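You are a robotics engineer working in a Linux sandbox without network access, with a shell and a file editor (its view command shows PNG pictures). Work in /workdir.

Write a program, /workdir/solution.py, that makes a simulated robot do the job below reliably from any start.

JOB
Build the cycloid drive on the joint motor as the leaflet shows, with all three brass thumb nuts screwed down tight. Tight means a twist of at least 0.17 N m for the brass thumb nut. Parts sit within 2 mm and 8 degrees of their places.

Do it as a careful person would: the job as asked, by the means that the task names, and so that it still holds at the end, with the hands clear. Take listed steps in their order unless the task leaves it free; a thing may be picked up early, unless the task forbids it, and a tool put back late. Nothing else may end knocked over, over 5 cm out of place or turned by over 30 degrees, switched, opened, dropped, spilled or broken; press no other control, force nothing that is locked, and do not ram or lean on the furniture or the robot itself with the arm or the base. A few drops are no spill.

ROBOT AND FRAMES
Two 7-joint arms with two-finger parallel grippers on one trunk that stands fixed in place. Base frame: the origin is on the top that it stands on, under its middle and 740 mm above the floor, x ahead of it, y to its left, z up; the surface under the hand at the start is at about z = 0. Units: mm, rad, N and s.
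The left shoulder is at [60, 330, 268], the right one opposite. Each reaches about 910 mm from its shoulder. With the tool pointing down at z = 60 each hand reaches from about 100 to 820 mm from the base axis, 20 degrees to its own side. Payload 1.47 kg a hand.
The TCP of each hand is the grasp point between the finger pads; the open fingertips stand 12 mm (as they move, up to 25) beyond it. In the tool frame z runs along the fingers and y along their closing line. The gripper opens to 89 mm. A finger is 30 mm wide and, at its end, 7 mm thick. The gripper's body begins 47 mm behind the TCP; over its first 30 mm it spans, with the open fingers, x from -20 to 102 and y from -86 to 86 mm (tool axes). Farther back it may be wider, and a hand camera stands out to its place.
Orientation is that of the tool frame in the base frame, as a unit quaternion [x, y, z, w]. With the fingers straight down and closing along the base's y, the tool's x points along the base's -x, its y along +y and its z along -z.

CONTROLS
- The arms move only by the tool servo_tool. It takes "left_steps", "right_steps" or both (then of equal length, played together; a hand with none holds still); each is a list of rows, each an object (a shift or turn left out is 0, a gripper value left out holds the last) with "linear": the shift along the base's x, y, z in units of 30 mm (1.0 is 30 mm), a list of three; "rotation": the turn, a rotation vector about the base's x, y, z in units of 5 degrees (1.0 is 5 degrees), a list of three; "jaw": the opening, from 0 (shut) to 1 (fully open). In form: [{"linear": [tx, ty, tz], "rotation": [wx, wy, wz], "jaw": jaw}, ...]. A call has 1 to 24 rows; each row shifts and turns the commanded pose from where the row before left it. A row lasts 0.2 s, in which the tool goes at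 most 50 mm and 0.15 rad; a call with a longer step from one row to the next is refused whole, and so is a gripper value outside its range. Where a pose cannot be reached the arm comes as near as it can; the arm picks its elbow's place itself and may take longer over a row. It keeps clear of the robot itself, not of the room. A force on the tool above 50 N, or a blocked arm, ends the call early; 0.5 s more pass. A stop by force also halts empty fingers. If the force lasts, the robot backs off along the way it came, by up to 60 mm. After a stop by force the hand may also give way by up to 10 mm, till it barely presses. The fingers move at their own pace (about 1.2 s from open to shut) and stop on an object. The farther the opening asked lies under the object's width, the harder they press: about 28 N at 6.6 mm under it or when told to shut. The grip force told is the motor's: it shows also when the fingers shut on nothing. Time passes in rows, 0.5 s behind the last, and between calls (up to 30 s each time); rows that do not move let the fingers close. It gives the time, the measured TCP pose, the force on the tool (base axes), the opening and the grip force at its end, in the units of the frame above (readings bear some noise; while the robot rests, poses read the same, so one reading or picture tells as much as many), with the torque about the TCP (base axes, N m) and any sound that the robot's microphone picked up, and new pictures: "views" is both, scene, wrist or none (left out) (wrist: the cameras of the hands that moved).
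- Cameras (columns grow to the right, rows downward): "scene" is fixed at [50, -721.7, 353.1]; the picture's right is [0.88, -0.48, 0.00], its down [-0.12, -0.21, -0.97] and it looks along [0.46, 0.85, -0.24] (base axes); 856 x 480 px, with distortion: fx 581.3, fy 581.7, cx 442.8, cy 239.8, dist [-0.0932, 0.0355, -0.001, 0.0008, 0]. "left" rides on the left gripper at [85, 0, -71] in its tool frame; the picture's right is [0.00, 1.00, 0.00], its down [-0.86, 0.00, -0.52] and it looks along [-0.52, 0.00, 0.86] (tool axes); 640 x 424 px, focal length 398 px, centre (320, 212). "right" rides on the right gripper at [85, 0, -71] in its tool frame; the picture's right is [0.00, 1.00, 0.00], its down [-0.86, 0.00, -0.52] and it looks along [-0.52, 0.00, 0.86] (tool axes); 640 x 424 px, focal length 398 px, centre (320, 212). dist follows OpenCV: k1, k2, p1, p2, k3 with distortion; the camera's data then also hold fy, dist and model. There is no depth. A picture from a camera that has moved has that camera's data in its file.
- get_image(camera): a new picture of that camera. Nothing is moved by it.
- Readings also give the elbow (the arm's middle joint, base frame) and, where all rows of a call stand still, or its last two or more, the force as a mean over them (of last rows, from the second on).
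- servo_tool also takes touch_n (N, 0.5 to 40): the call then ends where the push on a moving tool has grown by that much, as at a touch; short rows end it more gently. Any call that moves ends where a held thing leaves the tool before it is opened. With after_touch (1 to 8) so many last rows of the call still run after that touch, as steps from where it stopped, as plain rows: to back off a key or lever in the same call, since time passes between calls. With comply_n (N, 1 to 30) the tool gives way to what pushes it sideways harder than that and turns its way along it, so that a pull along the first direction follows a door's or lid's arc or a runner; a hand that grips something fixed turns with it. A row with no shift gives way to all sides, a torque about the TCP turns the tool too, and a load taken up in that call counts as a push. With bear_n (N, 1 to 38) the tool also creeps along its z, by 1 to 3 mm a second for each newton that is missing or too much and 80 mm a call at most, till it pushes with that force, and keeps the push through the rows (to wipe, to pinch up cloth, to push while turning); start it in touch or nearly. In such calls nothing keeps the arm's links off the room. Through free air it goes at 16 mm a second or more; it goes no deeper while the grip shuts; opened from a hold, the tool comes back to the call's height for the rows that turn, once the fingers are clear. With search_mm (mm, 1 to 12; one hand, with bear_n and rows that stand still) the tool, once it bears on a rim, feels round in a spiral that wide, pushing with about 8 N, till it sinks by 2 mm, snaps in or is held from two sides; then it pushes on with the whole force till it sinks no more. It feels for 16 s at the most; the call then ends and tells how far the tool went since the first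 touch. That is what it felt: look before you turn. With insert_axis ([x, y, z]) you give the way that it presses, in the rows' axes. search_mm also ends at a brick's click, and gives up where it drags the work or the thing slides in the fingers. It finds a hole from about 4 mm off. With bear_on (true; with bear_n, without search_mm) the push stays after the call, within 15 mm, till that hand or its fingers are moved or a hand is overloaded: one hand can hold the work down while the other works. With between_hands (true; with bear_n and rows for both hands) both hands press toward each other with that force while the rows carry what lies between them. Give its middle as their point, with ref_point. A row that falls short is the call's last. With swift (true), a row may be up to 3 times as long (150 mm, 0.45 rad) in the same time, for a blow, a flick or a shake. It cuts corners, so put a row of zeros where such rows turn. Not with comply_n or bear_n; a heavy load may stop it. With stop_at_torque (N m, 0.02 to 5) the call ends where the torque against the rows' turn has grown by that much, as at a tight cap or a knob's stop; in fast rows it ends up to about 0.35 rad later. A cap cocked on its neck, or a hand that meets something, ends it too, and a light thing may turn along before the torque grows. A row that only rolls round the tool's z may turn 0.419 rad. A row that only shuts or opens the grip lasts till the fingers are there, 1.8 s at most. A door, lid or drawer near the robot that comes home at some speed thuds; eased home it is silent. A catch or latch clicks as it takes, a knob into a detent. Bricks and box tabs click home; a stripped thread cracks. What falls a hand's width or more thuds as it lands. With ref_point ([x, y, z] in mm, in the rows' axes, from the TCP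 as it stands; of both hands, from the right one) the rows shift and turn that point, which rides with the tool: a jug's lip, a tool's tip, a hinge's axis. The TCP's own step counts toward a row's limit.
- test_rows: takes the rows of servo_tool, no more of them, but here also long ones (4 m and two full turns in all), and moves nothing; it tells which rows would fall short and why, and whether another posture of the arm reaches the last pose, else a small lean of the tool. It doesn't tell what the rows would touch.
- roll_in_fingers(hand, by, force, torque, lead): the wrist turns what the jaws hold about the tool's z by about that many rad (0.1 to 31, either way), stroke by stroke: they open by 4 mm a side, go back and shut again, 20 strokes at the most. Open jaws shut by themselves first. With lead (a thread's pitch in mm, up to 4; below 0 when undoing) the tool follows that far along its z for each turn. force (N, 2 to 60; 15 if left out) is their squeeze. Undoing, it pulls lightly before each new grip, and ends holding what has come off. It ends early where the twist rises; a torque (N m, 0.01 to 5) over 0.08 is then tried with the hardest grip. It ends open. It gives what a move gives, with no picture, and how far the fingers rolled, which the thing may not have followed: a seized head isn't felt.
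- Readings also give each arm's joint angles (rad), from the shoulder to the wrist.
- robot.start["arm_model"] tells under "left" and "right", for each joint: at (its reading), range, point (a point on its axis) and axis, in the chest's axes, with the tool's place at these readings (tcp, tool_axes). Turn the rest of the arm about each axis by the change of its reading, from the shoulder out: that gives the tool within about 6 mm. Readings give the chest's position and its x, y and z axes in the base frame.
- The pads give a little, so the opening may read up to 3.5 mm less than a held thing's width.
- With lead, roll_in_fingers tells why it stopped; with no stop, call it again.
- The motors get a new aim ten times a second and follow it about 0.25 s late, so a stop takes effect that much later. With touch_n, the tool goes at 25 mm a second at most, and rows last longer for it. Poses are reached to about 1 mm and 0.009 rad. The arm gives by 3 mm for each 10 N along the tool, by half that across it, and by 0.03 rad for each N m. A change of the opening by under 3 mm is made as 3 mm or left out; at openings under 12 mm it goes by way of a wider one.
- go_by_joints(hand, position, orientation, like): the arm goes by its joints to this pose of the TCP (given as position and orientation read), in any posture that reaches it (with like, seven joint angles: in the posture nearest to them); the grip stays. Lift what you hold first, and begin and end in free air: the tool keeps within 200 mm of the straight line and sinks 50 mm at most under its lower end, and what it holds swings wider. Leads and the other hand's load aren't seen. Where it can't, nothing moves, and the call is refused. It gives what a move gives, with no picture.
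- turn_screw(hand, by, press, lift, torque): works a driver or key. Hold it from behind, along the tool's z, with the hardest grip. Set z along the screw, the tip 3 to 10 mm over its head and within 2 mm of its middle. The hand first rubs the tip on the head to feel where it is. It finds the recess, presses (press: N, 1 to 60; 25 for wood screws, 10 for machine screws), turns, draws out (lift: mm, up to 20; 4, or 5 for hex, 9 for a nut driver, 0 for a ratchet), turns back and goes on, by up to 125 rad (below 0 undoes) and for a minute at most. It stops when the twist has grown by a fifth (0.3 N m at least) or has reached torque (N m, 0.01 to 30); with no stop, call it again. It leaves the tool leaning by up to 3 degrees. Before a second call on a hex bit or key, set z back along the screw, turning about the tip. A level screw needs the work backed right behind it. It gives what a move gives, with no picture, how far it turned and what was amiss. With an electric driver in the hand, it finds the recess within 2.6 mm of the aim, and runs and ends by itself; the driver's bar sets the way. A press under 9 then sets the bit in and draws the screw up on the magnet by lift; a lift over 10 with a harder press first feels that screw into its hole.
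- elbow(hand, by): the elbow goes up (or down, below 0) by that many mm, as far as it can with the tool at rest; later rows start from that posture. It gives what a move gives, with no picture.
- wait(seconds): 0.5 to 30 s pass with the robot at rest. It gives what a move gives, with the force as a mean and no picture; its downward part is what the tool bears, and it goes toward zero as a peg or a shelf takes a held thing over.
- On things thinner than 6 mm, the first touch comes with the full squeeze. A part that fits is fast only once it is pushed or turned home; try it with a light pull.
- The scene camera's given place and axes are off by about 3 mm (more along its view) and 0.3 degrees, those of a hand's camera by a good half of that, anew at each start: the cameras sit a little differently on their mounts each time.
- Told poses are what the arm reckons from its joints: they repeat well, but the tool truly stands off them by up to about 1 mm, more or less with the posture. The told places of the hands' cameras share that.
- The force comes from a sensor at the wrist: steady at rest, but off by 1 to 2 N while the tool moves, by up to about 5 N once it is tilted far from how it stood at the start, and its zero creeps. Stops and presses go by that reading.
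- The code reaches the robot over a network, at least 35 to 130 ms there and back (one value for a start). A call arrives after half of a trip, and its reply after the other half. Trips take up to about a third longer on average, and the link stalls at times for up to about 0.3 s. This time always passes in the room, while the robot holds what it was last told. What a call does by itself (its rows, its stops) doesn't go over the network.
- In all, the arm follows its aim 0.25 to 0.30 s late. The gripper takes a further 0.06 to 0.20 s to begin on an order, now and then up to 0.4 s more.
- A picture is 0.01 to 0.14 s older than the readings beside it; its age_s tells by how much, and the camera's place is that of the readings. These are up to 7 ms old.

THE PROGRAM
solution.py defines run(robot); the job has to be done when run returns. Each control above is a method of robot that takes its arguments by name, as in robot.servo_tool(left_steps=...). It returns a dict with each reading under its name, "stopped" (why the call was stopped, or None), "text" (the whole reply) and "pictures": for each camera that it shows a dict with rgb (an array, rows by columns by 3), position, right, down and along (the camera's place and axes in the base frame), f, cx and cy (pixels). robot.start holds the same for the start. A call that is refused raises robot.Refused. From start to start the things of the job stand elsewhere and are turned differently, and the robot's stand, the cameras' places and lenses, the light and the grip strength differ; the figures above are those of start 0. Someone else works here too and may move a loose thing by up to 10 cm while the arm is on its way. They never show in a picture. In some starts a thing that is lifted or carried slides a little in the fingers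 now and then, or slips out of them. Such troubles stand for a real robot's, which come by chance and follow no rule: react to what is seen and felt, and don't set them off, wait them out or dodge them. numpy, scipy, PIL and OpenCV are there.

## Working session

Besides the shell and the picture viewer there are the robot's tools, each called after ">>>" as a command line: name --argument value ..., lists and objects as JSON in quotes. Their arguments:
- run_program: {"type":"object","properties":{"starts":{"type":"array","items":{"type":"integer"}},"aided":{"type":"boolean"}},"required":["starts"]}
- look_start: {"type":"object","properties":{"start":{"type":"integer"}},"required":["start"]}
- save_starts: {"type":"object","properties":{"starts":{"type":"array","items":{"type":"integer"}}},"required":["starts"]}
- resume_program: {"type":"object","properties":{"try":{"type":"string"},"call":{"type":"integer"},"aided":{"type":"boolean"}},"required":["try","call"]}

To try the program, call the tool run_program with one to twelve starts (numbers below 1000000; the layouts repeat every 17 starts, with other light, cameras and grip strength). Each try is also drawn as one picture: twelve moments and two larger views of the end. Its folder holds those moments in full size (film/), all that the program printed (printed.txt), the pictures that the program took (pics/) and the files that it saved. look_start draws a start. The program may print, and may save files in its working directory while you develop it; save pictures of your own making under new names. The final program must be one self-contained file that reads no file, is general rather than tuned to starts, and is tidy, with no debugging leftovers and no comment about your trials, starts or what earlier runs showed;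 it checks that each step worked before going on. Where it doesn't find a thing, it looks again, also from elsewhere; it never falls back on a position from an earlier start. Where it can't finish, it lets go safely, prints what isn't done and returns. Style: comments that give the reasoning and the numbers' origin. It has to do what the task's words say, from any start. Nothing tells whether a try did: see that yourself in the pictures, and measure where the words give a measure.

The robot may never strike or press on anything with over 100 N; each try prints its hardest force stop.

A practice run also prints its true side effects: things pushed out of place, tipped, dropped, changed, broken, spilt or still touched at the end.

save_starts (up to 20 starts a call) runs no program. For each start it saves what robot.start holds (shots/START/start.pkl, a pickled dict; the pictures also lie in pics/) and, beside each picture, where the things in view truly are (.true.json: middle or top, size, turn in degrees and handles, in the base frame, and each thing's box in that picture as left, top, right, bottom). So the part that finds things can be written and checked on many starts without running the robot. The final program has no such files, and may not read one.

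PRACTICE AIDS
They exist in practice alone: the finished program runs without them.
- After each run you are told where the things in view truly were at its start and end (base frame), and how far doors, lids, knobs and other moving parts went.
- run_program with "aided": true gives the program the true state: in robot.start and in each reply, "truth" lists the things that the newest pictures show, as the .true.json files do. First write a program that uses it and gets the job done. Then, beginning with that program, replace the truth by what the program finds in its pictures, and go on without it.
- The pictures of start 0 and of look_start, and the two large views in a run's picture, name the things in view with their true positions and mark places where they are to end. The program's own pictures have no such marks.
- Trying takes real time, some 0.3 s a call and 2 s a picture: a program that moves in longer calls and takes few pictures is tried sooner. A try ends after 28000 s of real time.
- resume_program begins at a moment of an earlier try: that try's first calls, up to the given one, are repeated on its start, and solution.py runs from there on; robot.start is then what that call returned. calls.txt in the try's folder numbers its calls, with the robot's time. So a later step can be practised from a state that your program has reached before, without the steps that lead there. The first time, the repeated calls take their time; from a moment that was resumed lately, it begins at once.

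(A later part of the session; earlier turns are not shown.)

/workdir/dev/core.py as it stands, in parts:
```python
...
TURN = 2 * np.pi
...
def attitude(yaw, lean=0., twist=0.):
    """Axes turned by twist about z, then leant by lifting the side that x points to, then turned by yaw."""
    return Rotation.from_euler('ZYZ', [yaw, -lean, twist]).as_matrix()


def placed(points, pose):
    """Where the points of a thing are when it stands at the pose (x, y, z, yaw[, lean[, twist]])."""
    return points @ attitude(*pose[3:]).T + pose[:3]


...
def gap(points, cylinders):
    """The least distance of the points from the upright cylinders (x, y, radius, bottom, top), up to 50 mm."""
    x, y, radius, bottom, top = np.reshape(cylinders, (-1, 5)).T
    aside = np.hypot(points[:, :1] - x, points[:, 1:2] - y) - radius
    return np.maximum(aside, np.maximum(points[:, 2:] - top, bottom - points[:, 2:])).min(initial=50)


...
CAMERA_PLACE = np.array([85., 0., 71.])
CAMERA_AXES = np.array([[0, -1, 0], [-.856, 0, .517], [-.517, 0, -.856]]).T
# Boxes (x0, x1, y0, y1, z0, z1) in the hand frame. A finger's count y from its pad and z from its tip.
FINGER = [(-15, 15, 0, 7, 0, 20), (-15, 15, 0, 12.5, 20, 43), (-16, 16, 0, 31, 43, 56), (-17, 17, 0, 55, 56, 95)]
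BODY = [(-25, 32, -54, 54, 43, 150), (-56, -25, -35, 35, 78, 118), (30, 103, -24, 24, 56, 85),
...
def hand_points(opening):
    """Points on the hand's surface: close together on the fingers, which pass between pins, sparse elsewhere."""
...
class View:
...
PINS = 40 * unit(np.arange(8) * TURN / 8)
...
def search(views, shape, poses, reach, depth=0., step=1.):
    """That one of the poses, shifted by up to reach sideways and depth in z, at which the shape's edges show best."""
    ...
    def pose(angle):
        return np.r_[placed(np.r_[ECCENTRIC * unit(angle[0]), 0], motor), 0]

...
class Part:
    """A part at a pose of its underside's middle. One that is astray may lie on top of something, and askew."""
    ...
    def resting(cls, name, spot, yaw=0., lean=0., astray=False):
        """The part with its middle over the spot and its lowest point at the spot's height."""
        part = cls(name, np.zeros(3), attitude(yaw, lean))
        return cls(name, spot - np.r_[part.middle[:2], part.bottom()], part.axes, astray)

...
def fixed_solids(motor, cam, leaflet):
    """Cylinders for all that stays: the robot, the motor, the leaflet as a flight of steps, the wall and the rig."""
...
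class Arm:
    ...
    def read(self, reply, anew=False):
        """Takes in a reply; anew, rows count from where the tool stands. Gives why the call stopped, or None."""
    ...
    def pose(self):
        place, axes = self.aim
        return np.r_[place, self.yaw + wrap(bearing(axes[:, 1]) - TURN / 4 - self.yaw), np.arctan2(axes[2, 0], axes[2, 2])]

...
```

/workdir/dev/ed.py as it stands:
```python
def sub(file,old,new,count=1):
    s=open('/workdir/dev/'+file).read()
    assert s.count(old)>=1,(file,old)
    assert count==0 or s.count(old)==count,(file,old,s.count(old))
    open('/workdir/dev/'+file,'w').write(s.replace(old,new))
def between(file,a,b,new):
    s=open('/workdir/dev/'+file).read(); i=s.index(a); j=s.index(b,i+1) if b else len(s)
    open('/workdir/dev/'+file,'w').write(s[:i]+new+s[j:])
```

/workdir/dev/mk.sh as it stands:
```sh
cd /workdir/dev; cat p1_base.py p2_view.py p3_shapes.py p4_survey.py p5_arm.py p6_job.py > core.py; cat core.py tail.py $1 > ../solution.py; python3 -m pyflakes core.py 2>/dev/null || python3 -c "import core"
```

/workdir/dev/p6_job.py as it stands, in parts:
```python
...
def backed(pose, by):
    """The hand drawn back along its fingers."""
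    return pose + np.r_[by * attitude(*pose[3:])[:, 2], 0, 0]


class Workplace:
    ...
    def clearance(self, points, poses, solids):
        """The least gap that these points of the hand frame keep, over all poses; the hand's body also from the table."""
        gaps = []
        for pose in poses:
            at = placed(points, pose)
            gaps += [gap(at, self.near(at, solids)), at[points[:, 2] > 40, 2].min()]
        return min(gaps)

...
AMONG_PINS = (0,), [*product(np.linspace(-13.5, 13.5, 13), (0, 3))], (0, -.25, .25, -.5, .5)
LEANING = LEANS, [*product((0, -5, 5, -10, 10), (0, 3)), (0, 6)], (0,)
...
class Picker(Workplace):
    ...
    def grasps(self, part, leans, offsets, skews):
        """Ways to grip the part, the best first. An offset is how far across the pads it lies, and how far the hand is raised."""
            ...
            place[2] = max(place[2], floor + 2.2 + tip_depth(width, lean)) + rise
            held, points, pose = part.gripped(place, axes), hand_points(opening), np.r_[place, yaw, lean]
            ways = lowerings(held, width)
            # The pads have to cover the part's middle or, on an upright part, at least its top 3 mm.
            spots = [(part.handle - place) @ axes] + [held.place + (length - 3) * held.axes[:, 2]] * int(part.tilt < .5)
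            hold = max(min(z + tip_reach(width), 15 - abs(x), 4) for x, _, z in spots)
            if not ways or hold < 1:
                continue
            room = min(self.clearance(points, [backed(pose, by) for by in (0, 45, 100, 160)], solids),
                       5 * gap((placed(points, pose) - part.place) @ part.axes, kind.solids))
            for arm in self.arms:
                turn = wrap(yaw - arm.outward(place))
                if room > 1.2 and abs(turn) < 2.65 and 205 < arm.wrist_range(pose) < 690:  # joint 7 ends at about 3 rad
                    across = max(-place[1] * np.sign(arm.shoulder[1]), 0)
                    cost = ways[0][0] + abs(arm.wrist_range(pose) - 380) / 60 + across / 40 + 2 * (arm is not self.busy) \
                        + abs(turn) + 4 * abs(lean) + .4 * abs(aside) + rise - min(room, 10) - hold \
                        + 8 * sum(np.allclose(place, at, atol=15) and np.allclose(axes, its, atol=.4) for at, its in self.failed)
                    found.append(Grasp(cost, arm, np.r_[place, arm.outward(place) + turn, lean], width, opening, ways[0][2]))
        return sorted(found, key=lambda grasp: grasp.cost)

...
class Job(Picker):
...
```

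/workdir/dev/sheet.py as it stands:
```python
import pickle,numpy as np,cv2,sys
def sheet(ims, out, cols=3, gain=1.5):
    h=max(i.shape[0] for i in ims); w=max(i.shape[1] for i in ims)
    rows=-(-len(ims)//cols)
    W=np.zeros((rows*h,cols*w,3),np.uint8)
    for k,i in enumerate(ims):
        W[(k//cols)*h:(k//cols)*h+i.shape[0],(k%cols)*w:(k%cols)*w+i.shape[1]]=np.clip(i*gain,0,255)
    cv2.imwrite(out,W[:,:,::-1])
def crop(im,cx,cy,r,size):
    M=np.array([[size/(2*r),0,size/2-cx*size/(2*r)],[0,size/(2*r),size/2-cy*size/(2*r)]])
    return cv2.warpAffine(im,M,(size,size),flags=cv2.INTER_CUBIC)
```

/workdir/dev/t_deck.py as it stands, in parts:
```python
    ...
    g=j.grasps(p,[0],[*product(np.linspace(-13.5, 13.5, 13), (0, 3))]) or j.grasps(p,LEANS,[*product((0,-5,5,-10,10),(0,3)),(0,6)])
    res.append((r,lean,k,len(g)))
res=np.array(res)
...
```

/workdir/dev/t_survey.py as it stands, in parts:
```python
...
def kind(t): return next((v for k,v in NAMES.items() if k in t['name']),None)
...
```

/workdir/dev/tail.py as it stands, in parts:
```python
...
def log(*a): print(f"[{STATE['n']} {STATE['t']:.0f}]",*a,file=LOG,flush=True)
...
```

View /workdir/pics/s.png

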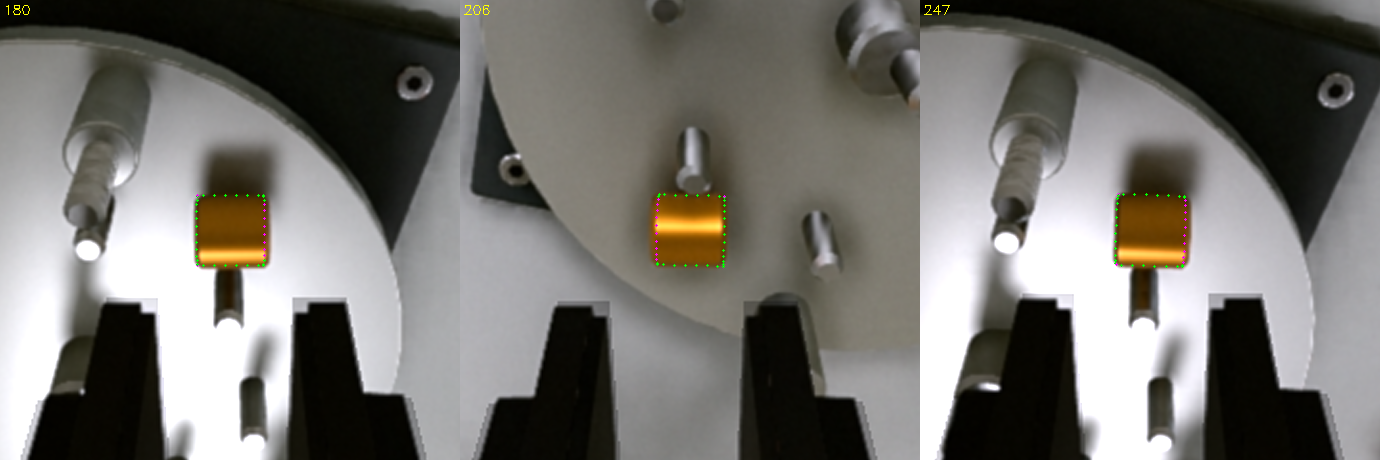

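```bash
cd /workdir; ls runs/040_start62/film | head -20; python3 - <<'E'
from PIL import Image
import numpy as np,json,glob,pickle,cv2
ims=[]
for s in (1,3,6,7,9,12):
    S=pickle.load(open(f'shots/{s}/start.pkl','rb')); p=S['pictures']['scene']
    for side in ('right',):
        q=np.array(S[side+'_position'])-p['position']; z=q@p['along']; u=q@p['right']/z*p['f']+p['cx']; v=q@p['down']/z*p['f']+p['cy']
        print(s,round(u),round(v),round(z),S[side+'_orientation'])
        im=Image.fromarray(p['rgb']).crop((int(u-55),int(v-60),int(u+55),int(v+30))).resize((440,360),Image.BICUBIC)
        ims.append((255*(np.array(im)/255)**.5).astype('u1'))
Image.fromarray(np.vstack([np.hstack(ims[:3]),np.hstack(ims[3:])])).save('pics/s.png')
E
```

```text
00_0s.png
01_33s.png
02_85s.png
03_136s.png
04_220s.png
05_357s.png
06_497s.png
07_766s.png
08_904s.png
09_1062s.png
10_1318s.png
11_1533s.png
1 490 139 682 [0.0, 1.0, 0.001, 0.001]
3 492 83 744 [0.002, 1.0, -0.001, 0.002]
6 447 104 845 [0.0, 1.0, 0.0, 0.0]
7 417 82 699 [0.0, 1.0, 0.0, 0.0]
9 553 86 747 [0.001, 1.0, 0.0, 0.0]
12 454 72 817 [0.001, 1.0, 0.0, 0.0]
```

View /workdir/pics/s.png

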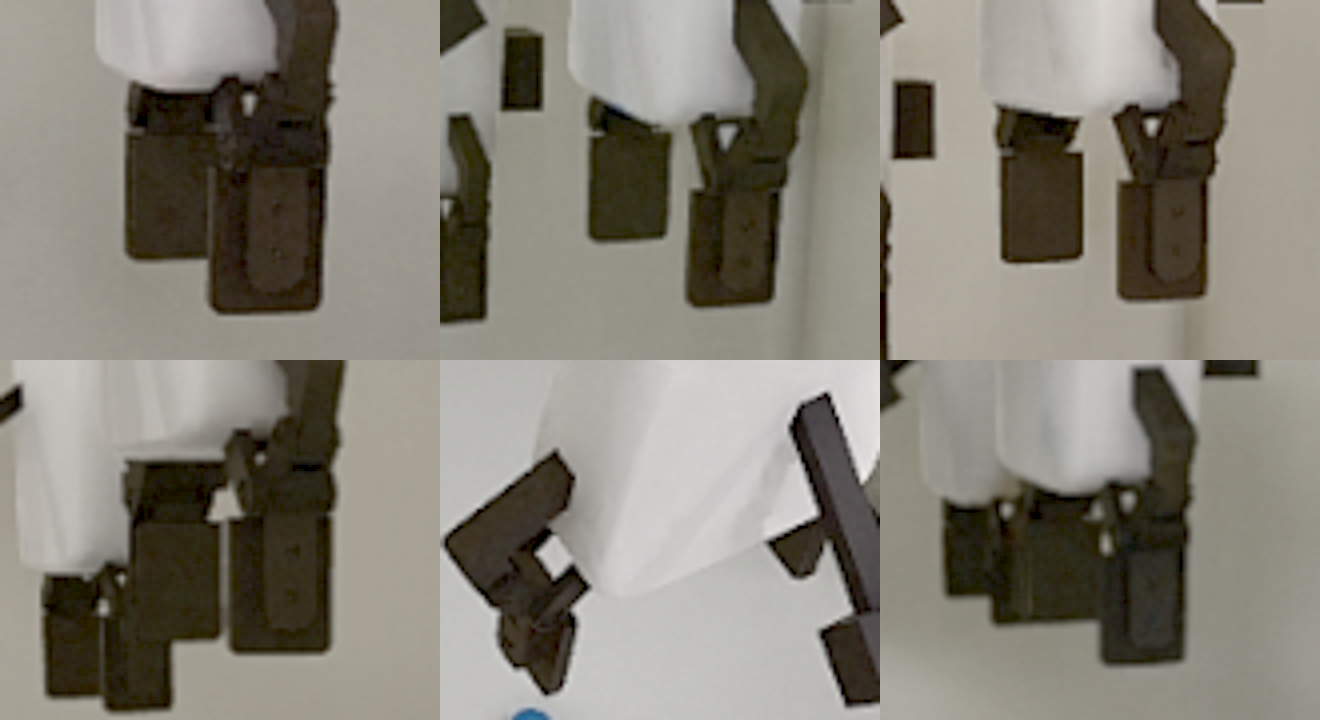

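```bash
cd /workdir/dev; python3 - <<'E'
from ed import *
sub('p1_base.py',"""A finger's count y from its pad and z from its tip.
FINGER = [(-15, 15, 0, 7, 0, 20), (-15, 15, 0, 12.5, 20, 43),""","""A finger's count y from its pad and z from its tip:
# the plate, the rib on its back, the knuckle and the links.
FINGER = [(-15, 15, 0, 7, 0, 43), (-7.5, 7.5, 7, 14.5, 7.5, 43),""")
# closing sweep and line of sight
sub('p6_job.py',"""            room = min(self.clearance(points, [backed(pose, by) for by in (0, 45, 100, 160)], solids),
                       5 * gap((placed(points, pose) - part.place) @ part.axes, kind.solids))
""","""            room = min(self.clearance(points, [backed(pose, by) for by in (0, 45, 100, 160)], solids),
                       5 * gap((placed(points, pose) - part.place) @ part.axes, kind.solids))
            if room < 1.2 or part.astray and self.clearance(hand_points(round(span)), [pose], solids) < 0:
                continue  # the closing pads must not take a pin along
            hidden = gap(np.linspace(part.middle, placed(CAMERA_PLACE, backed(pose, 45)), 30)[2:], solids) < 0
""")
sub('p6_job.py',"if room > 1.2 and abs(turn) < 2.65","if abs(turn) < 2.65")
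sub('p6_job.py',"+ rise - min(room, 10) - hold \\","+ rise - min(room, 10) - hold + 10 * hidden \\")
E
sh mk.sh; sed -i 's/g=j.grasps(p,\[0\].*/g=j.grasps(p,*AMONG_PINS) or j.grasps(p,*LEANING)/; s/res.append((r,lean,k,len(g)))/res.append((r,lean,k,len(g),bool(g) and abs(wrap(g[0].pose[3]-p.pose[3],TURN\/4))>.1 and lean>0))/' t_deck.py; echo "print('skewed',res[:,4].sum())" >> t_deck.py; python3 - <<'E'
from core import *
print(len(hand_points(19)))
E
(timeout 500 python3 t_deck.py roller 80 > /tmp/a.txt &  timeout 500 python3 t_deck.py nut 40 > /tmp/b.txt; wait); cat /tmp/a.txt /tmp/b.txt
```

```text
1156
10 30 upright 6 6
10 30 lying 18 12
30 48 upright 6 3
30 48 lying 8 7
48 60 upright 12 10
48 60 lying 30 26
all 0.8 271.5842652320862
skewed 40.0
10 30 upright 2 2
10 30 lying 7 5
30 48 upright 0 0
30 48 lying 5 5
48 60 upright 6 5
48 60 lying 20 18
all 0.875 156.70982766151428
skewed 20.0
```

```bash
cd /workdir/dev; python3 - <<'E'
from ed import *
sub('p6_job.py',"+ abs(turn) + 4 * abs(lean) + .4 * abs(aside) + rise","+ abs(turn) + 4 * abs(lean) + .4 * abs(aside) + 2 * (span - width) + rise")
E
sh mk.sh; cat > t_deck3.py <<'E'
from dv import *
import re
S=pickle.load(open('/workdir/shots/0/start.pkl','rb'))
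class R: start=S
for run in sorted(glob.glob('/workdir/runs/0[34]*/log.txt')):
    L=open(run).read()
    m=re.findall(r'calibrate (\w+) motor \[(.*?)\] (\S+) mount \[(.*?)\] cam (\S+) leaflet \[(.*?)\]',L)
    if len(m)<2 or 'hunt roller*' not in L: continue
    j=Job(R); j.motor=np.r_[np.array(m[1][1].split(),float),0,float(m[1][2])]; j.fixed=fixed_solids(j.motor,np.radians(float(m[1][4])),np.array(m[1][5].split(),float))
    built=0; seen=[]
    for l in L.split('\n'):
        if 'insert roller True' in l: built+=1
        a=re.search(r'identified roller\* \[(.*?)\] tilt (\S+) yaw (\S+) share (\S+)',l)
        if a: last=a
        if ' pick ' in l and 'RAISED' not in l and 'last' in dir() and last:
            mid=np.array(last[1].split(),float); tilt=float(last[2]); yaw=float(last[3]); last=None
            if not 48<mid[2]<58 or any(np.hypot(*(mid-s)[:2])<5 for s in seen): continue
            seen.append(mid); j.built=[Part('roller',placed(np.r_[p,46],j.motor),np.eye(3)) for p in PINS[:built]]
            p=Part.resting('roller',np.r_[mid[:2],46],yaw,TURN/4*(tilt>.7),True); j.loose=[p]
            g=j.grasps(p,*AMONG_PINS); k='among'
            if not g: g=j.grasps(p,*LEANING); k='lean'
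            print(run[14:25],(mid-j.motor[:3]).round(),tilt,built,k,len(g),g and (g[0].opening,g[0].pose[4],round(g[0].cost),((p.middle-g[0].pose[:3])@attitude(*g[0].pose[3:])).round()),flush=True)
E
timeout 570 python3 t_deck3.py
```

```text
034_start30 [47. 28. 52.] 0.02 0 among 148 (19, np.float64(0.0), -2, array([  0.,   0., -21.]))
034_start32 [11. 58. 54.] 1.5 0 among 312 (19, np.float64(0.0), 6, array([ -9.,  -0., -21.]))
034_start32 [-21.  41.  52.] 1.54 2 among 26 (22, np.float64(0.0), 17, array([-14.,   0., -21.]))
034_start33 [-33.  13.  52.] 0.03 4 among 54 (19, np.float64(0.0), -2, array([  4.,   0., -21.]))
034_start33 [-25.  -1.  53.] 1.54 5 among 8 (22, np.float64(0.0), 15, array([-14.,   0., -21.]))
034_start34 [ -24. -100.   53.] 1.54 0 among 858 (19, np.float64(0.0), 4, array([ -9.,  -0., -21.]))
034_start34 [47. 38. 54.] 1.43 0 among 326 (19, np.float64(0.0), 6, array([ -9.,  -0., -21.]))
034_start34 [-7. 60. 50.] 0.12 1 among 110 (19, np.float64(0.0), 0, array([  7.,   0., -21.]))
034_start34 [18. 49. 52.] 0.12 2 among 60 (19, np.float64(0.0), -1, array([  7.,   0., -21.]))
034_start34 [-14.  24.  53.] 1.53 3 lean 0 []
040_start59 [-18.  -2.  53.] 1.5 0 among 24 (22, np.float64(0.0), 24, array([ -2.,   0., -21.]))
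040_start59 [-46.   8.  53.] 1.5 1 among 166 (19, np.float64(0.0), 19, array([ -4.,   0., -21.]))
040_start59 [11. 44. 53.] 1.44 2 among 32 (24, np.float64(0.0), 16, array([ -9.,   0., -21.]))
040_start60 [ 12. -41.  52.] 0.02 0 among 144 (19, np.float64(0.0), -3, array([  2.,   0., -21.]))
040_start60 [ 6. 11. 52.] 1.56 5 among 48 (24, np.float64(0.0), 22, array([  2.,  -0., -21.]))
040_start60 [13. 13. 52.] 1.56 5 lean 0 []
040_start61 [19. 55. 53.] 0.01 0 among 402 (19, np.float64(0.0), -2, array([  0.,   0., -21.]))
040_start62 [ 43. -25.  50.] 1.57 0 among 72 (24, np.float64(0.0), 20, array([-14.,  -0., -21.]))
040_start62 [39. 15. 52.] 1.57 1 among 30 (24, np.float64(0.0), 22, array([-14.,  -0., -21.]))
```

```bash
cd /workdir/dev; ls; wc -l p*.py; cat mk.sh
```

```text
base2.py
brief.sh
core.py
core_v1.py
dv.py
e.py
ed.py
exp_drops.py
exp_e2.py
exp_e3.py
exp_elbow.py
exp_hub.py
exp_jump.py
exp_jump2.py
exp_jump3.py
exp_probe.py
exp_reach.py
exp_rollers.py
exp_settle.py
exp_small.py
exp_stress.py
exp_stress2.py
exp_survey.py
flow.sh
hubs.pkl
ik.py
layouts.pkl
mk.sh
model5.py
o1.txt
o2.txt
old
p1_base.py
p2_view.py
p3_shapes.py
p4_survey.py
p5_arm.py
p6_job.py
seg.sh
sheet.py
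t1.py
t2.py
t_cal.py
t_cal2.py
t_deck.py
t_deck2.py
t_deck3.py
t_dims.py
t_elbow.py
t_elbow2.py
t_elbow3.py
t_elbow4.py
t_elbow5.py
t_elbow6.py
t_fit.py
t_fold.py
t_hub.py
t_hub2.py
t_hunt.py
t_jump.py
t_jump2.py
t_nutflip.py
t_nutflip2.py
t_nutlist.py
t_order.py
t_steel.py
t_survey.py
t_sv.py
t_touch.py
tail.py
  121 p1_base.py
   61 p2_view.py
  339 p3_shapes.py
  143 p4_survey.py
  158 p5_arm.py
  574 p6_job.py
 1396 total
cd /workdir/dev; cat p1_base.py p2_view.py p3_shapes.py p4_survey.py p5_arm.py p6_job.py > core.py; cat core.py tail.py $1 > ../solution.py; python3 -m pyflakes core.py 2>/dev/null || python3 -c "import core"
```

```bash
cd /workdir/dev; cat p1_base.py p2_view.py p3_shapes.py
```

```text
"""Builds the cycloid drive on the joint motor, in the leaflet's order.

The hand cameras survey the table and are calibrated on the motor. Each part is looked at from close by, gripped,
measured in the fingers, lowered by touch and checked in a picture. Lengths are in mm, angles in rad; the sizes of the
parts and of the gripper were measured in the hand cameras' pictures.
"""
import re
from collections import namedtuple
from contextlib import suppress
from functools import lru_cache
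from itertools import chain, cycle, islice, product

import cv2
import numpy as np
from scipy.spatial.transform import Rotation

TURN = 2 * np.pi


class Trouble(Exception):
    """A step went wrong in a way that the program can't mend."""


class Missed(Exception):
    """A part is not where it was thought to be, so the table has to be looked over again."""


def unit(angle):
    return np.stack([np.cos(angle), np.sin(angle)], -1)


def bearing(vector):
    return np.arctan2(vector[1], vector[0])


def wrap(angle, period=TURN):
    return (angle + period / 2) % period - period / 2


def spin(vector):
    return Rotation.from_rotvec(vector).as_matrix()


def lattice(*axes):
    return np.stack(np.meshgrid(*axes, indexing='ij'), -1)


def attitude(yaw, lean=0., twist=0.):
    """Axes turned by twist about z, then leant by lifting the side that x points to, then turned by yaw."""
    return Rotation.from_euler('ZYZ', [yaw, -lean, twist]).as_matrix()


def placed(points, pose):
    """Where the points of a thing are when it stands at the pose (x, y, z, yaw[, lean[, twist]])."""
    return points @ attitude(*pose[3:]).T + pose[:3]


def pose_of(place, axes):
    yaw, lean = bearing(-axes[:, 2]), np.arccos(np.clip(axes[2, 2], -1, 1))
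    return np.r_[place, yaw, lean, bearing(axes[:, 0] @ attitude(yaw, lean))]


def drum(x, y, radius, bottom, top):
    """Points round an upright cylinder."""
    angle, z = lattice(np.arange(16) * TURN / 16, np.linspace(bottom, top, 5)).reshape(-1, 2).T
    return np.c_[[x, y] + radius * unit(angle), z]


def gap(points, cylinders):
    """The least distance of the points from the upright cylinders (x, y, radius, bottom, top), up to 50 mm."""
    x, y, radius, bottom, top = np.reshape(cylinders, (-1, 5)).T
    aside = np.hypot(points[:, :1] - x, points[:, 1:2] - y) - radius
    return np.maximum(aside, np.maximum(points[:, 2:] - top, bottom - points[:, 2:])).min(initial=50)


# ---------------------------------------------------------------- the robot's build

SHOULDER = {'left': np.array([60., 330.]), 'right': np.array([60., -330.])}
FULL_OPENING = 89.

# Upright cylinders (x, y, radius, bottom, top): the arms' feet, columns and shoulders, the trunk and its bracket.
ROBOT = [(*at, *size) for at in SHOULDER.values() for size in ((64, 0, 12), (50, 0, 200), (70, 200, 340))] \
    + [(0, 0, 47, 0, 60), (0, 0, 40, 60, 400), (45, 0, 30, 75, 115)]

# The hand frame is the tool frame turned over: x points to the camera's side and z up the wrist.
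FLIP = np.diag([1., -1., -1.])
# The camera's nominal place and axes (right, down, along) in the hand frame; calibration finds what it is off by.
CAMERA_PLACE = np.array([85., 0., 71.])
CAMERA_AXES = np.array([[0, -1, 0], [-.856, 0, .517], [-.517, 0, -.856]]).T
# Boxes (x0, x1, y0, y1, z0, z1) in the hand frame. A finger's count y from its pad and z from its tip:
# the plate, the rib on its back, the knuckle and the links.
FINGER = [(-15, 15, 0, 7, 0, 43), (-7.5, 7.5, 7, 14.5, 7.5, 43), (-16, 16, 0, 31, 43, 56), (-17, 17, 0, 55, 56, 95)]
BODY = [(-25, 32, -54, 54, 43, 150), (-56, -25, -35, 35, 78, 118), (30, 103, -24, 24, 56, 85),
        (103, 116, -24, 24, 70, 97), (-40, 40, -40, 40, 150, 280)]


def tip_reach(opening):
    """How far the fingertips stand beyond the TCP; the fingers swing back as they open."""
    return np.interp(opening, [30, 45, 60, 89], [25.1, 23.7, 21, 12.3])


def tip_depth(opening, lean):
    """How far the lowest corner of the fingertips lies under the TCP."""
    return tip_reach(opening) * np.cos(lean) + 15 * abs(np.sin(lean))


def finger_boxes(opening):
    return [(x0, x1, *sorted(side * (opening / 2 + np.array([y0, y1]))), z0 - tip_reach(opening), z1 - tip_reach(opening))
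            for x0, x1, y0, y1, z0, z1 in FINGER for side in (-1, 1)]


@lru_cache
def hand_points(opening):
    """Points on the hand's surface: close together on the fingers, which pass between pins, sparse elsewhere."""
    points = []
    for box in finger_boxes(opening) + BODY:
        low, high = np.array(box[::2], float), np.array(box[1::2], float)
        counts = np.ceil((high - low) / ([3.5, 3.5, 10] if low[2] < 10 else 18)).astype(int) + 1
        block = lattice(*map(np.linspace, low, high, counts)).reshape(-1, 3)
        points.append(block[((block == low) | (block == high)).any(1)])
    return np.concatenate(points)


# ---------------------------------------------------------------- pictures

class View:
    """A picture of a hand camera, scaled so that the grey table reads 1 in all three colours."""

    def __init__(self, picture, place, axes, opening, mount):
        rgb = picture['rgb'].astype(np.float32)
        plain = (np.ptp(rgb, axis=2) < .25 * rgb.max(2)) & (rgb.min(2) > 30)
        grey = np.median(rgb[plain][::7], 0) if plain.mean() > .02 else rgb.mean() + 1
        self.image = cv2.GaussianBlur(rgb / grey, (0, 0), .6)
        self.focal, self.centre = picture['f'], np.array([picture['cx'], picture['cy']]) - .5
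        self.hand = place, axes
        self.remount(mount)
        self.free = np.zeros(rgb.shape[:2], np.uint8)
        self.free[3:-3, 3:-3] = 1
        for box in finger_boxes(opening)[:6]:
            self.block(place + lattice(box[:2], box[2:4], box[4:]).reshape(-1, 3) @ axes.T, self.free)

    def remount(self, mount):
        """mount: how far the camera is off its nominal place, in its own axes (mm, mrad)."""
        place, axes = self.hand
        self.eye = place + axes @ (CAMERA_PLACE + CAMERA_AXES @ mount[:3])
        self.axes = axes @ CAMERA_AXES @ spin(mount[3:] / 1000)

    def in_hand(self):
        """Goes over to the hand frame, in which a held part stands still."""
        place, axes = self.hand
        self.eye, self.axes = (self.eye - place) @ axes, axes.T @ self.axes
        return self

    def project(self, points):
        seen = (points - self.eye) @ self.axes
        return seen[..., :2] / np.maximum(seen[..., 2:], 1.) * self.focal + self.centre

    def ground(self, pixels, z):
        rays = np.c_[(pixels - self.centre) / self.focal, np.ones(len(pixels))] @ self.axes.T
        return self.eye + rays * (z - self.eye[2]) / np.minimum(rays[:, 2:], -.05)

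    def block(self, corners, mask):
        """Clears from the mask what lies behind the convex body with these corners."""
        corners = corners[(corners - self.eye) @ self.axes[:, 2] > 15]
        if len(corners) > 2:
            cv2.fillConvexPoly(mask, cv2.convexHull(self.project(corners).round().astype(np.int32)), 0)

    def warmth(self):
        """About 0.5 on bronze, brass and orange, 0 on grey, -0.5 on blue, whatever the shade."""
        return (self.image[..., 0] - self.image[..., 2]) / (self.image.sum(2) + .25)

    def hued(self, least, most):
        """Mask of the strongly coloured pixels with a hue between these (degrees)."""
        hue, saturation, value = cv2.split(cv2.cvtColor(self.image, cv2.COLOR_RGB2HSV))
        return (hue > least) & (hue < most) & (saturation > .5) & (value > .25)


def sample(image, pixels):
    flat = pixels.reshape(-1, 2).astype(np.float32)
    rows = np.resize(flat, (len(flat) // 1024 + 1, 1024, 2))  # remap takes no very long rows
    values = cv2.remap(image, rows, None, cv2.INTER_LINEAR)
    return values.reshape(-1, *image.shape[2:])[:len(flat)].reshape(*pixels.shape[:-1], *image.shape[2:])


# ---------------------------------------------------------------- shapes, and fitting them to pictures

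# How the inner side of an edge differs from the outer: weights of red, green and blue, and whether the sign is known.
WARM, BLUE, RED = (1, 0, -1, 1), (-1, 0, 1, 1), (1, -1, 0, 1)
DARK, LIGHT, STEEL = (-.33, -.33, -.33, 1), (.33, .33, .33, 1), (.33, .33, .33, 0)

PINS = 40 * unit(np.arange(8) * TURN / 8)
POSTS = 63 * unit(np.arange(3) * TURN / 3)
HUB_PINS = 21 * unit(np.arange(7) * TURN / 7)
ECCENTRIC = 3.


def edges(points, outward, look, rise=0., along=None):
    """One row for each point of an edge: its place, the way out of the body, the edge's direction and its look."""
    outward = np.c_[outward, np.full(len(points), rise)]
    along = np.cross([0, 0, 1], outward) if along is None else np.broadcast_to(along, points.shape)
    return np.c_[points, outward, along, np.tile(look, (len(points), 1))]


def curve_normals(curve):
    step = np.roll(curve, -1, 0) - np.roll(curve, 1, 0)
    return step[:, ::-1] * [1, -1] / np.linalg.norm(step, axis=1)[:, None]


def outline(curve, bottom, top, look, eye, ends=slice(None)):
    """Silhouette of a prism on an anticlockwise curve: the rims where just one of wall and end face shows."""
    curve, outward, rows = curve[ends], curve_normals(curve)[ends], []
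    facing = ((eye[:2] - curve) * outward).sum(1) > 0
    for z, rise in ((bottom, -1), (top, 1)):
        rim = facing != ((eye[2] - z) * rise > 0)
        rows.append(edges(np.c_[curve, np.full(len(curve), z)], outward, look, rise / 2)[rim])
    return np.concatenate(rows)


def circle(radius, centre=(0, 0)):
    return centre + radius * unit(np.linspace(0, TURN, int(12 + 2.5 * abs(radius)), endpoint=False))


def ring(radius, z, look, eye, up=True):
    """A circle on a face that looks up, or down if not up or at z = 0. With a radius below 0 the look lies outside it."""
    curve = circle(radius)
    rows = edges(np.c_[curve, np.full(len(curve), z)], curve / radius, look)
    return rows[:len(rows) if (eye[2] - z) * (1 if z and up else -1) > .2 * np.hypot(*eye[:2]) else 0]


def flanks(centre, radius, bottom, top, look, eye):
    """The two straight edges of a cylinder's silhouette; none where it is seen nearly end on."""
    to_eye = eye[:2] - centre
    distance = np.hypot(*to_eye)
    count = int((top - bottom) / 2.5 + 2) if distance > radius + .15 * abs(eye[2] - top) else 0
    outward = unit(bearing(to_eye) + np.repeat([-1, 1], count) * np.arccos(min(radius / distance, 1)))
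    return edges(np.c_[centre + radius * outward, np.tile(np.linspace(bottom, top, count), 2)], outward, look, along=[0, 0, 1])


def barrel(radius, bottom, top, look, eye, centre=(0, 0)):
    """The whole silhouette of a cylinder."""
    return np.r_[outline(circle(radius, centre), bottom, top, look, eye), flanks(centre, radius, bottom + 1, top - 1, look, eye)]


def unhidden(rows, eye, cylinders):
    """Those edge points that none of the cylinders (x, y, radius, bottom, top) hides."""
    rows, (x, y, radius, bottom, top) = np.concatenate(rows), np.array(cylinders, float).T
    start = rows[:, None, :3] + .8 * rows[:, None, 3:6] + .002 * (eye - rows[:, None, :3])
    ray, offset = eye - start, np.c_[x, y] - start[..., :2]
    enter, leave = np.sort([(z - start[..., 2]) / (ray[..., 2] + 1e-9) for z in (bottom, top)], 0).clip(0, 1)
    nearest = np.clip((offset * ray[..., :2]).sum(2) / (ray[..., :2] ** 2).sum(2), enter, leave)
    miss = np.linalg.norm(offset - nearest[..., None] * ray[..., :2], axis=2)
    return rows[~((leave > enter) & (miss < radius)).any(1)]


def motor_shape(eye):
    side = np.c_[np.full(28, 75.), np.linspace(-71, 71, 28)]
    plate = np.concatenate([side @ spin([0, 0, k * TURN / 4])[:2, :2].T for k in range(4)])
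    deck = outline(circle(72), 38, 45.3, LIGHT, eye)
    behind = deck[:, :3] + (deck[:, :3] - eye) * (4 - deck[:, 2:3]) / (deck[:, 2:3] - eye[2])
    beyond = abs(behind[:, :2]).max(1) - 75
    deck[beyond > 0, 9:] = STEEL
    rows = [outline(plate, 0, 4, DARK, eye), deck[abs(beyond) > 3]]
    rows += [flanks(pin, 3, 48, 59, STEEL, eye) for pin in PINS] + [flanks(post, 6, 48, 67, STEEL, eye) for post in POSTS]
    return unhidden(rows, eye, [(0, 0, 72, 38, 45.3), (0, 0, 9, 46, 77)] + [(*pin, 3, 46, 63) for pin in PINS]
                    + [(*post, 6, 46, 71) for post in POSTS] + [(*post, 3, 71, 89) for post in POSTS])


def cam_shape(eye):
    """The flanks and the near half of the top's rim; the foot is lost in its own shadow."""
    rim = ring(6.4, 59.3, LIGHT, eye)
    return np.r_[flanks((0, 0), 6.4, 47, 59, STEEL, eye), rim[rim[:, :2] @ eye[:2] > 0]]


def roller_shape(eye):
    return np.concatenate([barrel(6.7, .7, 13.2, WARM, eye)] + [ring(3.9, z, DARK, eye) for z in (0, 14)])


def nut_shape(eye):
    """Against the knurled head behind it, the collar shows only by the near half of its rim."""
    head, rim = (0, 0, 11.4, 4, 12.5), ring(8.4, 0, LIGHT, eye)
    rows = [barrel(11.45, 4.8, 12.9, WARM, eye), unhidden([barrel(8.4, .5, 4, WARM, eye)], -eye, [head]), rim[rim[:, :2] @ eye[:2] > 0]]
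    return unhidden(rows + [ring(3.5, z, DARK, eye) for z in (0, 13)], eye, [head, (0, 0, 8.2, .5, 5)])


def bearing_shape(eye, radius, height, seal, colour):
    return np.concatenate([barrel(radius - .2, .6, height - .8, STEEL, eye)]
                          + [ring(rim, z, colour, eye) for rim in (-seal[0], seal[1]) for z in (0, height)])


def small_bearing_shape(eye):
    return bearing_shape(eye, 11, 14, (8, 9.6), RED)


def large_bearing_shape(eye):
    return bearing_shape(eye, 18.5, 10, (14.3, 16.3), BLUE)


def lobes():
    """The cycloid that runs round eight rollers of radius 7 on the pin circle, with a lobe along x."""
    angle = np.linspace(0, TURN, 140, endpoint=False)
    path = 40 * unit(angle) + ECCENTRIC * unit(8 * angle)
    normal = 40 * unit(angle) + 8 * ECCENTRIC * unit(8 * angle)
    return path - 7.65 * normal / np.linalg.norm(normal, axis=1)[:, None]


def disc_shape(eye):
    return unhidden([outline(lobes(), 0, 7.7, WARM, eye), ring(14.5, 18, STEEL, eye)], eye, [(0, 0, 14.8, 8, 18)])


def hub_shape(eye):
    rows = [barrel(26.8, 16, 20.5, STEEL, eye), ring(26.4, 21, STEEL, eye), ring(11, 50, STEEL, eye)]
    if eye[2] > .7 * np.hypot(*eye[:2]):
        rows += [flanks((0, 0), 12, 24, 47, STEEL, eye)] + [barrel(2.5, .6, 17, DARK, eye, pin) for pin in HUB_PINS]
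    else:  # toppled: the pins are left out, as their turn is not known
        rows += [barrel(12, 21, 49.5, STEEL, eye), ring(26.4, 16, STEEL, eye, up=False)]
    return unhidden(rows, eye, [(0, 0, 26.8, 15.5, 20.9), (0, 0, 11.8, 21, 49.5)])


def cover_shape(eye):
    along = np.linspace(28, 61, 14)
    edge = np.c_[along, np.interp(along, [28, 63], [14.7, 10.2])]
    arm = np.r_[edge * [1, -1], [63, 0] + 10.2 * unit(np.linspace(-1.4, 1.4, 13)), edge[::-1]]
    rows = [outline(arm @ attitude(k * TURN / 3)[:2, :2].T, 0, 6, BLUE, eye, slice(1, -1)) for k in range(3)]
    return np.r_[unhidden(rows, eye, [(0, 0, 24.3, 0, 18)]), ring(24.3, 18, STEEL, eye), ring(18.9, 18, STEEL, eye)]


def sighted(view, shape, pose):
    """The shape's edge points that the view shows: place on the thing, pixel, outward normal in the picture, look."""
    rows = shape((view.eye - pose[:3]) @ attitude(*pose[3:]))
    pixels, out, ahead = (view.project(placed(rows[:, :3] + shift, pose)) for shift in (0, .2 * rows[:, 3:6], .2 * rows[:, 6:9]))
    normals = (ahead - pixels)[:, ::-1] * [1, -1]
    normals *= np.sign((normals * (out - pixels)).sum(1))[:, None] / (np.linalg.norm(normals, axis=1)[:, None] + 1e-9)
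    shown = (sample(view.free, pixels + 3 * normals) > 0) & (sample(view.free, pixels - 3 * normals) > 0)
    return rows[shown, :3], pixels[shown], normals[shown], rows[shown, 9:]


def contrast(view, pixels, normals, looks, span=1.):
    """How well the step across each pixel fits its look. The last axis but one of pixels runs over the edge points."""
    step = ((sample(view.image, pixels - span * normals) - sample(view.image, pixels + span * normals)) * looks[:, :3]).sum(-1)
    return np.where(looks[:, 3] > 0, step, abs(step))


def nearest_edges(view, pixels, normals, looks, reach):
    """Distance along the normals to the best edge within reach (px), and its strength; 0 where there is none."""
    offsets = np.arange(-reach - .5, reach + .6, .5)
    steps = contrast(view, pixels + offsets[:, None, None] * normals, normals, looks)
    best = steps.argmax(0)
    middle = np.clip(best, 1, len(offsets) - 2)
    before, peak, after = (steps[middle + k, np.arange(len(best))] for k in (-1, 0, 1))
    shift = offsets[middle] + .25 * np.clip((before - after) / np.minimum(before - 2 * peak + after, -1e-6), -1, 1)
    return shift, np.where(best == middle, peak, 0)


FAINT = .02  # the least step that counts as an edge: a few times the grain of a blurred picture


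def search(views, shape, poses, reach, depth=0., step=1.):
    """That one of the poses, shifted by up to reach sideways and depth in z, at which the shape's edges show best."""
    side = np.arange(-reach, reach + step / 2, step)
    shifts, found = lattice(side, side, np.arange(-depth, depth + 1, 2 * step)).reshape(-1, 1, 3), []
    for pose in poses:
        scores = 0
        for view in views:
            points, _, normals, looks = sighted(view, shape, pose)
            if len(points):
                span = max(1.5, .7 * step * view.focal / np.linalg.norm(view.eye - pose[:3]))
                steps = contrast(view, view.project(placed(points, pose) + shifts), normals, looks, span)
                scores = scores + np.tanh(steps / (5 * FAINT)).sum(1) / (len(points) + 10)
        found.append((np.max(scores), *(pose[:3] + shifts[np.argmax(scores), 0]), *pose[3:]))
    return np.array(max(found)[1:])


def settle(views, shape, values, spread, arrange, reaches):
    """Robust least squares on the edges. arrange(values) sets the views up and gives the pose; spread is the prior.

    Blur makes a body look a little larger or smaller all round. That swell is fitted too, or it would pass for nearness.
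    """
    first = values = np.r_[values, 0.]
    prior = np.r_[spread, .7] ** -2.
    for reach in reaches:
        pose = arrange(values[:-1])
        sights = [sighted(view, shape, pose) for view in views]
        shift, strength = np.concatenate([nearest_edges(view, *sight[1:], reach) for view, sight in zip(views, sights)], 1)
        shift -= values[-1]
        slopes = []
        for nudge in np.diag(np.minimum(spread, .01)):
            pose = arrange(values[:-1] + nudge)
            slopes.append(np.concatenate([((view.project(placed(points, pose)) - pixels) * normals).sum(1)
                                          for view, (points, pixels, normals, _) in zip(views, sights)]) / nudge.sum())
        slopes = np.array(slopes + [np.ones(len(shift))])
        # Neighbouring points err alike, so they count as fewer than they are.
        weight = np.clip(strength / FAINT - 1, 0, 2) / (1 + (shift / (.35 * reach)) ** 2) * 2 / np.sqrt(len(shift) + 4)
        values = values + np.linalg.solve((slopes * weight) @ slopes.T + np.diag(prior),
                                          (slopes * weight) @ shift + (first - values) * prior)
    arrange(values[:-1])
    return values[:-1], ((strength > 2 * FAINT) & (abs(shift) < 1.2)).sum() / (len(shift) + 5)


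def calibrate(views, motor):
    """The motor's pose and the camera's true mount, from views all round the motor."""
    def arrange(values):
        for view in views:
            view.remount(values[4:])
        return values[:4]

    spread = np.array([10, 10, .001, .1, 2, 2, 2, 3, 3, 3])
    values, share = settle(views, motor_shape, np.r_[motor, np.zeros(6)], spread, arrange, (16, 12, 9, 7, 5, 4, 3, 3, 2, 2, 2, 2))
    return values[:4], values[4:], share


def find_cam(views, motor):
    """The direction in which the cam stands off the motor's axis, in the motor's frame."""
    def pose(angle):
        return np.r_[placed(np.r_[ECCENTRIC * unit(angle[0]), 0], motor), 0]

    tries = [settle(views, cam_shape, np.array([angle]), np.array([.5]), pose, (3, 3, 2, 2)) for angle in np.arange(12) * TURN / 12]
    return max(tries, key=lambda result: result[1])[0][0]


# ---------------------------------------------------------------- parts

# shape: its edges; solids: cylinders that hold it; width and grip: the diameter and height at which it is gripped;
# ledge: the top of what is wider below that; period: the turn after which it looks the same; entry and seat: the
# height of its underside where it first has to fit and where it rests; rests: the leans at which it lies still.
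Kind = namedtuple('Kind', 'shape solids width grip ledge period entry seat rests')
COVER_SOLIDS = [(0, 0, 24.5, 0, 18), (0, 0, 29, 0, 6)] \
    + [(*(post * at / 63), radius, 0, 6) for post in POSTS for at, radius in ((32, 16), (48, 13.5), (63, 10.5))]
EITHER_END = (0, TURN / 4)  # rollers and bearings are the same both ways up
KINDS = {
    'roller': Kind(roller_shape, [(0, 0, 7, 0, 14)], 14, 7, 0, 0, 63, 46, EITHER_END),
    'small bearing': Kind(small_bearing_shape, [(0, 0, 11, 0, 14)], 22, 7, 0, 0, 60, 46, EITHER_END),
    'disc': Kind(disc_shape, [(0, 0, 36, 0, 8), (0, 0, 15, 0, 18)], 30, 14, 8, TURN / 7, 60, 46, (0,)),
    'hub': Kind(hub_shape, [(0, 0, 27, 0, 21), (0, 0, 12, 0, 50)], 24, 36, 21, TURN / 7, 64, 48, (0, 2.05, np.pi)),
    'large bearing': Kind(large_bearing_shape, [(0, 0, 18.5, 0, 10)], 37, 5, 0, 0, 98, 69, EITHER_END),
    'cover': Kind(cover_shape, COVER_SOLIDS, 49, 12.5, 6, TURN / 3, 89, 71, (0,)),
    'nut': Kind(nut_shape, [(0, 0, 11.75, 4.5, 13), (0, 0, 8.5, 0, 4.5)], 23.5, 7.5, 0, 0, 89, 82.3, (0, TURN / 4, np.pi)),
}
PLATE_SOLIDS = [(x, y, 16, 0, 6) for x, y in product(range(-60, 61, 15), repeat=2) if 60 in (abs(x), abs(y))] \
    + [(x, y, 8, 0, 7) for x, y in product((-68, 68), repeat=2)]
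MOTOR_SOLIDS = PLATE_SOLIDS + [(0, 0, 72, 0, 46), (0, 0, 3, 46, 77)] \
    + [(*pin, 3, 46, 63) for pin in PINS] + [(*post, radius, 46, top) for post in POSTS for radius, top in ((6, 71), (3, 89))]


def solids_at(solids, pose):
    solids = np.array(solids, float)
    base = placed(solids[:, [0, 1, 3]], pose)
    return np.c_[base[:, :2], solids[:, 2], base[:, 2], solids[:, 4] + pose[2]]


class Part:
    """A part at a pose of its underside's middle. One that is astray may lie on top of something, and askew."""

    def __init__(self, name, place, axes, astray=False):
        self.name, self.kind, self.astray = name, KINDS[name], astray
        self.place, self.axes, self.pose = place, axes, pose_of(place, axes)
        self.middle = place + self.kind.grip * axes[:, 2]
        # What the fingers take between them. On a toppled hub it is the flange, which would be in their way at the stem.
        toppled = name == 'hub' and self.pose[4] > .6
        self.width, self.handle = (54, place + 18.5 * axes[:, 2]) if toppled else (self.kind.width, self.middle)
        self.heading, self.views = bearing(axes[:, 0]), []  # close views of it, as long as nothing has touched it
        self.tilt = min(self.pose[4], np.pi - self.pose[4]) if self.kind.rests is EITHER_END else self.pose[4]
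        self.lying = abs(axes[2, 2]) < .8

    @classmethod
    def resting(cls, name, spot, yaw=0., lean=0., astray=False):
        """The part with its middle over the spot and its lowest point at the spot's height."""
        part = cls(name, np.zeros(3), attitude(yaw, lean))
        return cls(name, spot - np.r_[part.middle[:2], part.bottom()], part.axes, astray)

    def moved(self, place, axes):
        return Part(self.name, place + axes @ self.place, axes @ self.axes, self.astray)

    def gripped(self, place, axes):
        """The part in the frame of a hand with this place and these axes, once the pads have squared and centred it."""
        turn = attitude(wrap(bearing(axes[:, 1]) - self.pose[3], TURN / 4) * self.lying)
        return self.moved(-self.middle, np.eye(3)).moved((self.middle - place) @ axes * [1, 0, 1], axes.T @ turn)

    def points(self):
        return np.concatenate([drum(*solid) for solid in self.kind.solids]) @ self.axes.T + self.place

    def bottom(self):
        return self.points()[:, 2].min()

    def solids(self):
        if self.pose[4] < .05:
            return solids_at(self.kind.solids, self.pose)
        points = self.points()
        return [(*self.middle[:2], np.linalg.norm((points - self.middle)[:, :2], axis=1).max(), *np.sort(points[:, 2])[[0, -1]])]

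    def fitted(self, views, spread):
        """The part as it lies on its edges, and the share of the edges that bear it out.

        spread: how far it may be off along x, y and z, in tilt and in its turn about z.
        """
        def arrange(values):
            turn = spin(values[3:])
            return pose_of(self.middle + values[:3] + turn @ (self.place - self.middle), turn @ self.axes)

        spread = np.maximum(spread, 1e-4)[[0, 1, 2, 3, 3, 4]]
        values, share = settle(views, self.kind.shape, np.zeros(6), spread, arrange, (4, 4, 3, 3, 2, 2, 2))
        pose = arrange(values)
        return Part(self.name, pose[:3], attitude(*pose[3:]), self.astray), share

    def located(self, views, reach, spread, depth=0., turns=(0,)):
        """As fitted, after a search among these turns about the upright through its middle. A wide one is made twice."""
        poses = [pose_of(self.middle + turn @ (self.place - self.middle), turn @ self.axes) for turn in map(attitude, turns)]
        pose = search(views, self.kind.shape, poses, reach, depth, max(reach / 9, 1))
        part, share = Part(self.name, pose[:3], attitude(*pose[3:]), self.astray).fitted(views, spread)
        return (part, share) if reach <= 9 else part.located(views, 4, spread, min(depth, 4), (-.15, 0, .15))

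    def identified(self, views, reach):
        """As located, for the one of its ways of resting that fits best. A part that fell may lie in any of them."""
        guesses, spot = [(self, (0,))], np.r_[self.middle[:2], self.bottom() * self.astray]
        reach *= 2.5 if self.name == 'hub' and reach > 4 else 1  # toppled, its middle lies well off that of its outline
        depth, spread = (6, (3, 3, 4, .1, .1)) if self.astray else (0, (3, 3, .4, 0, .1))
        for lean in self.kind.rests:
            # On its side a roller looks much the same a quarter turn on, so each quarter gets a fit of its own.
            groups = [np.arange(0, self.kind.period + .01, .05)] if lean in (0, np.pi) else np.arange(24).reshape(4, 6) * TURN / 24
            guesses += [(Part.resting(self.name, spot, 0, lean, self.astray), turns) for turns in groups]
        results = [guess.located(views, reach, spread, depth, turns) for guess, turns in guesses]
        return max(results, key=lambda result: result[1] + .08 * (abs(result[0].tilt - self.tilt) < .3))  # in doubt, as thought
```

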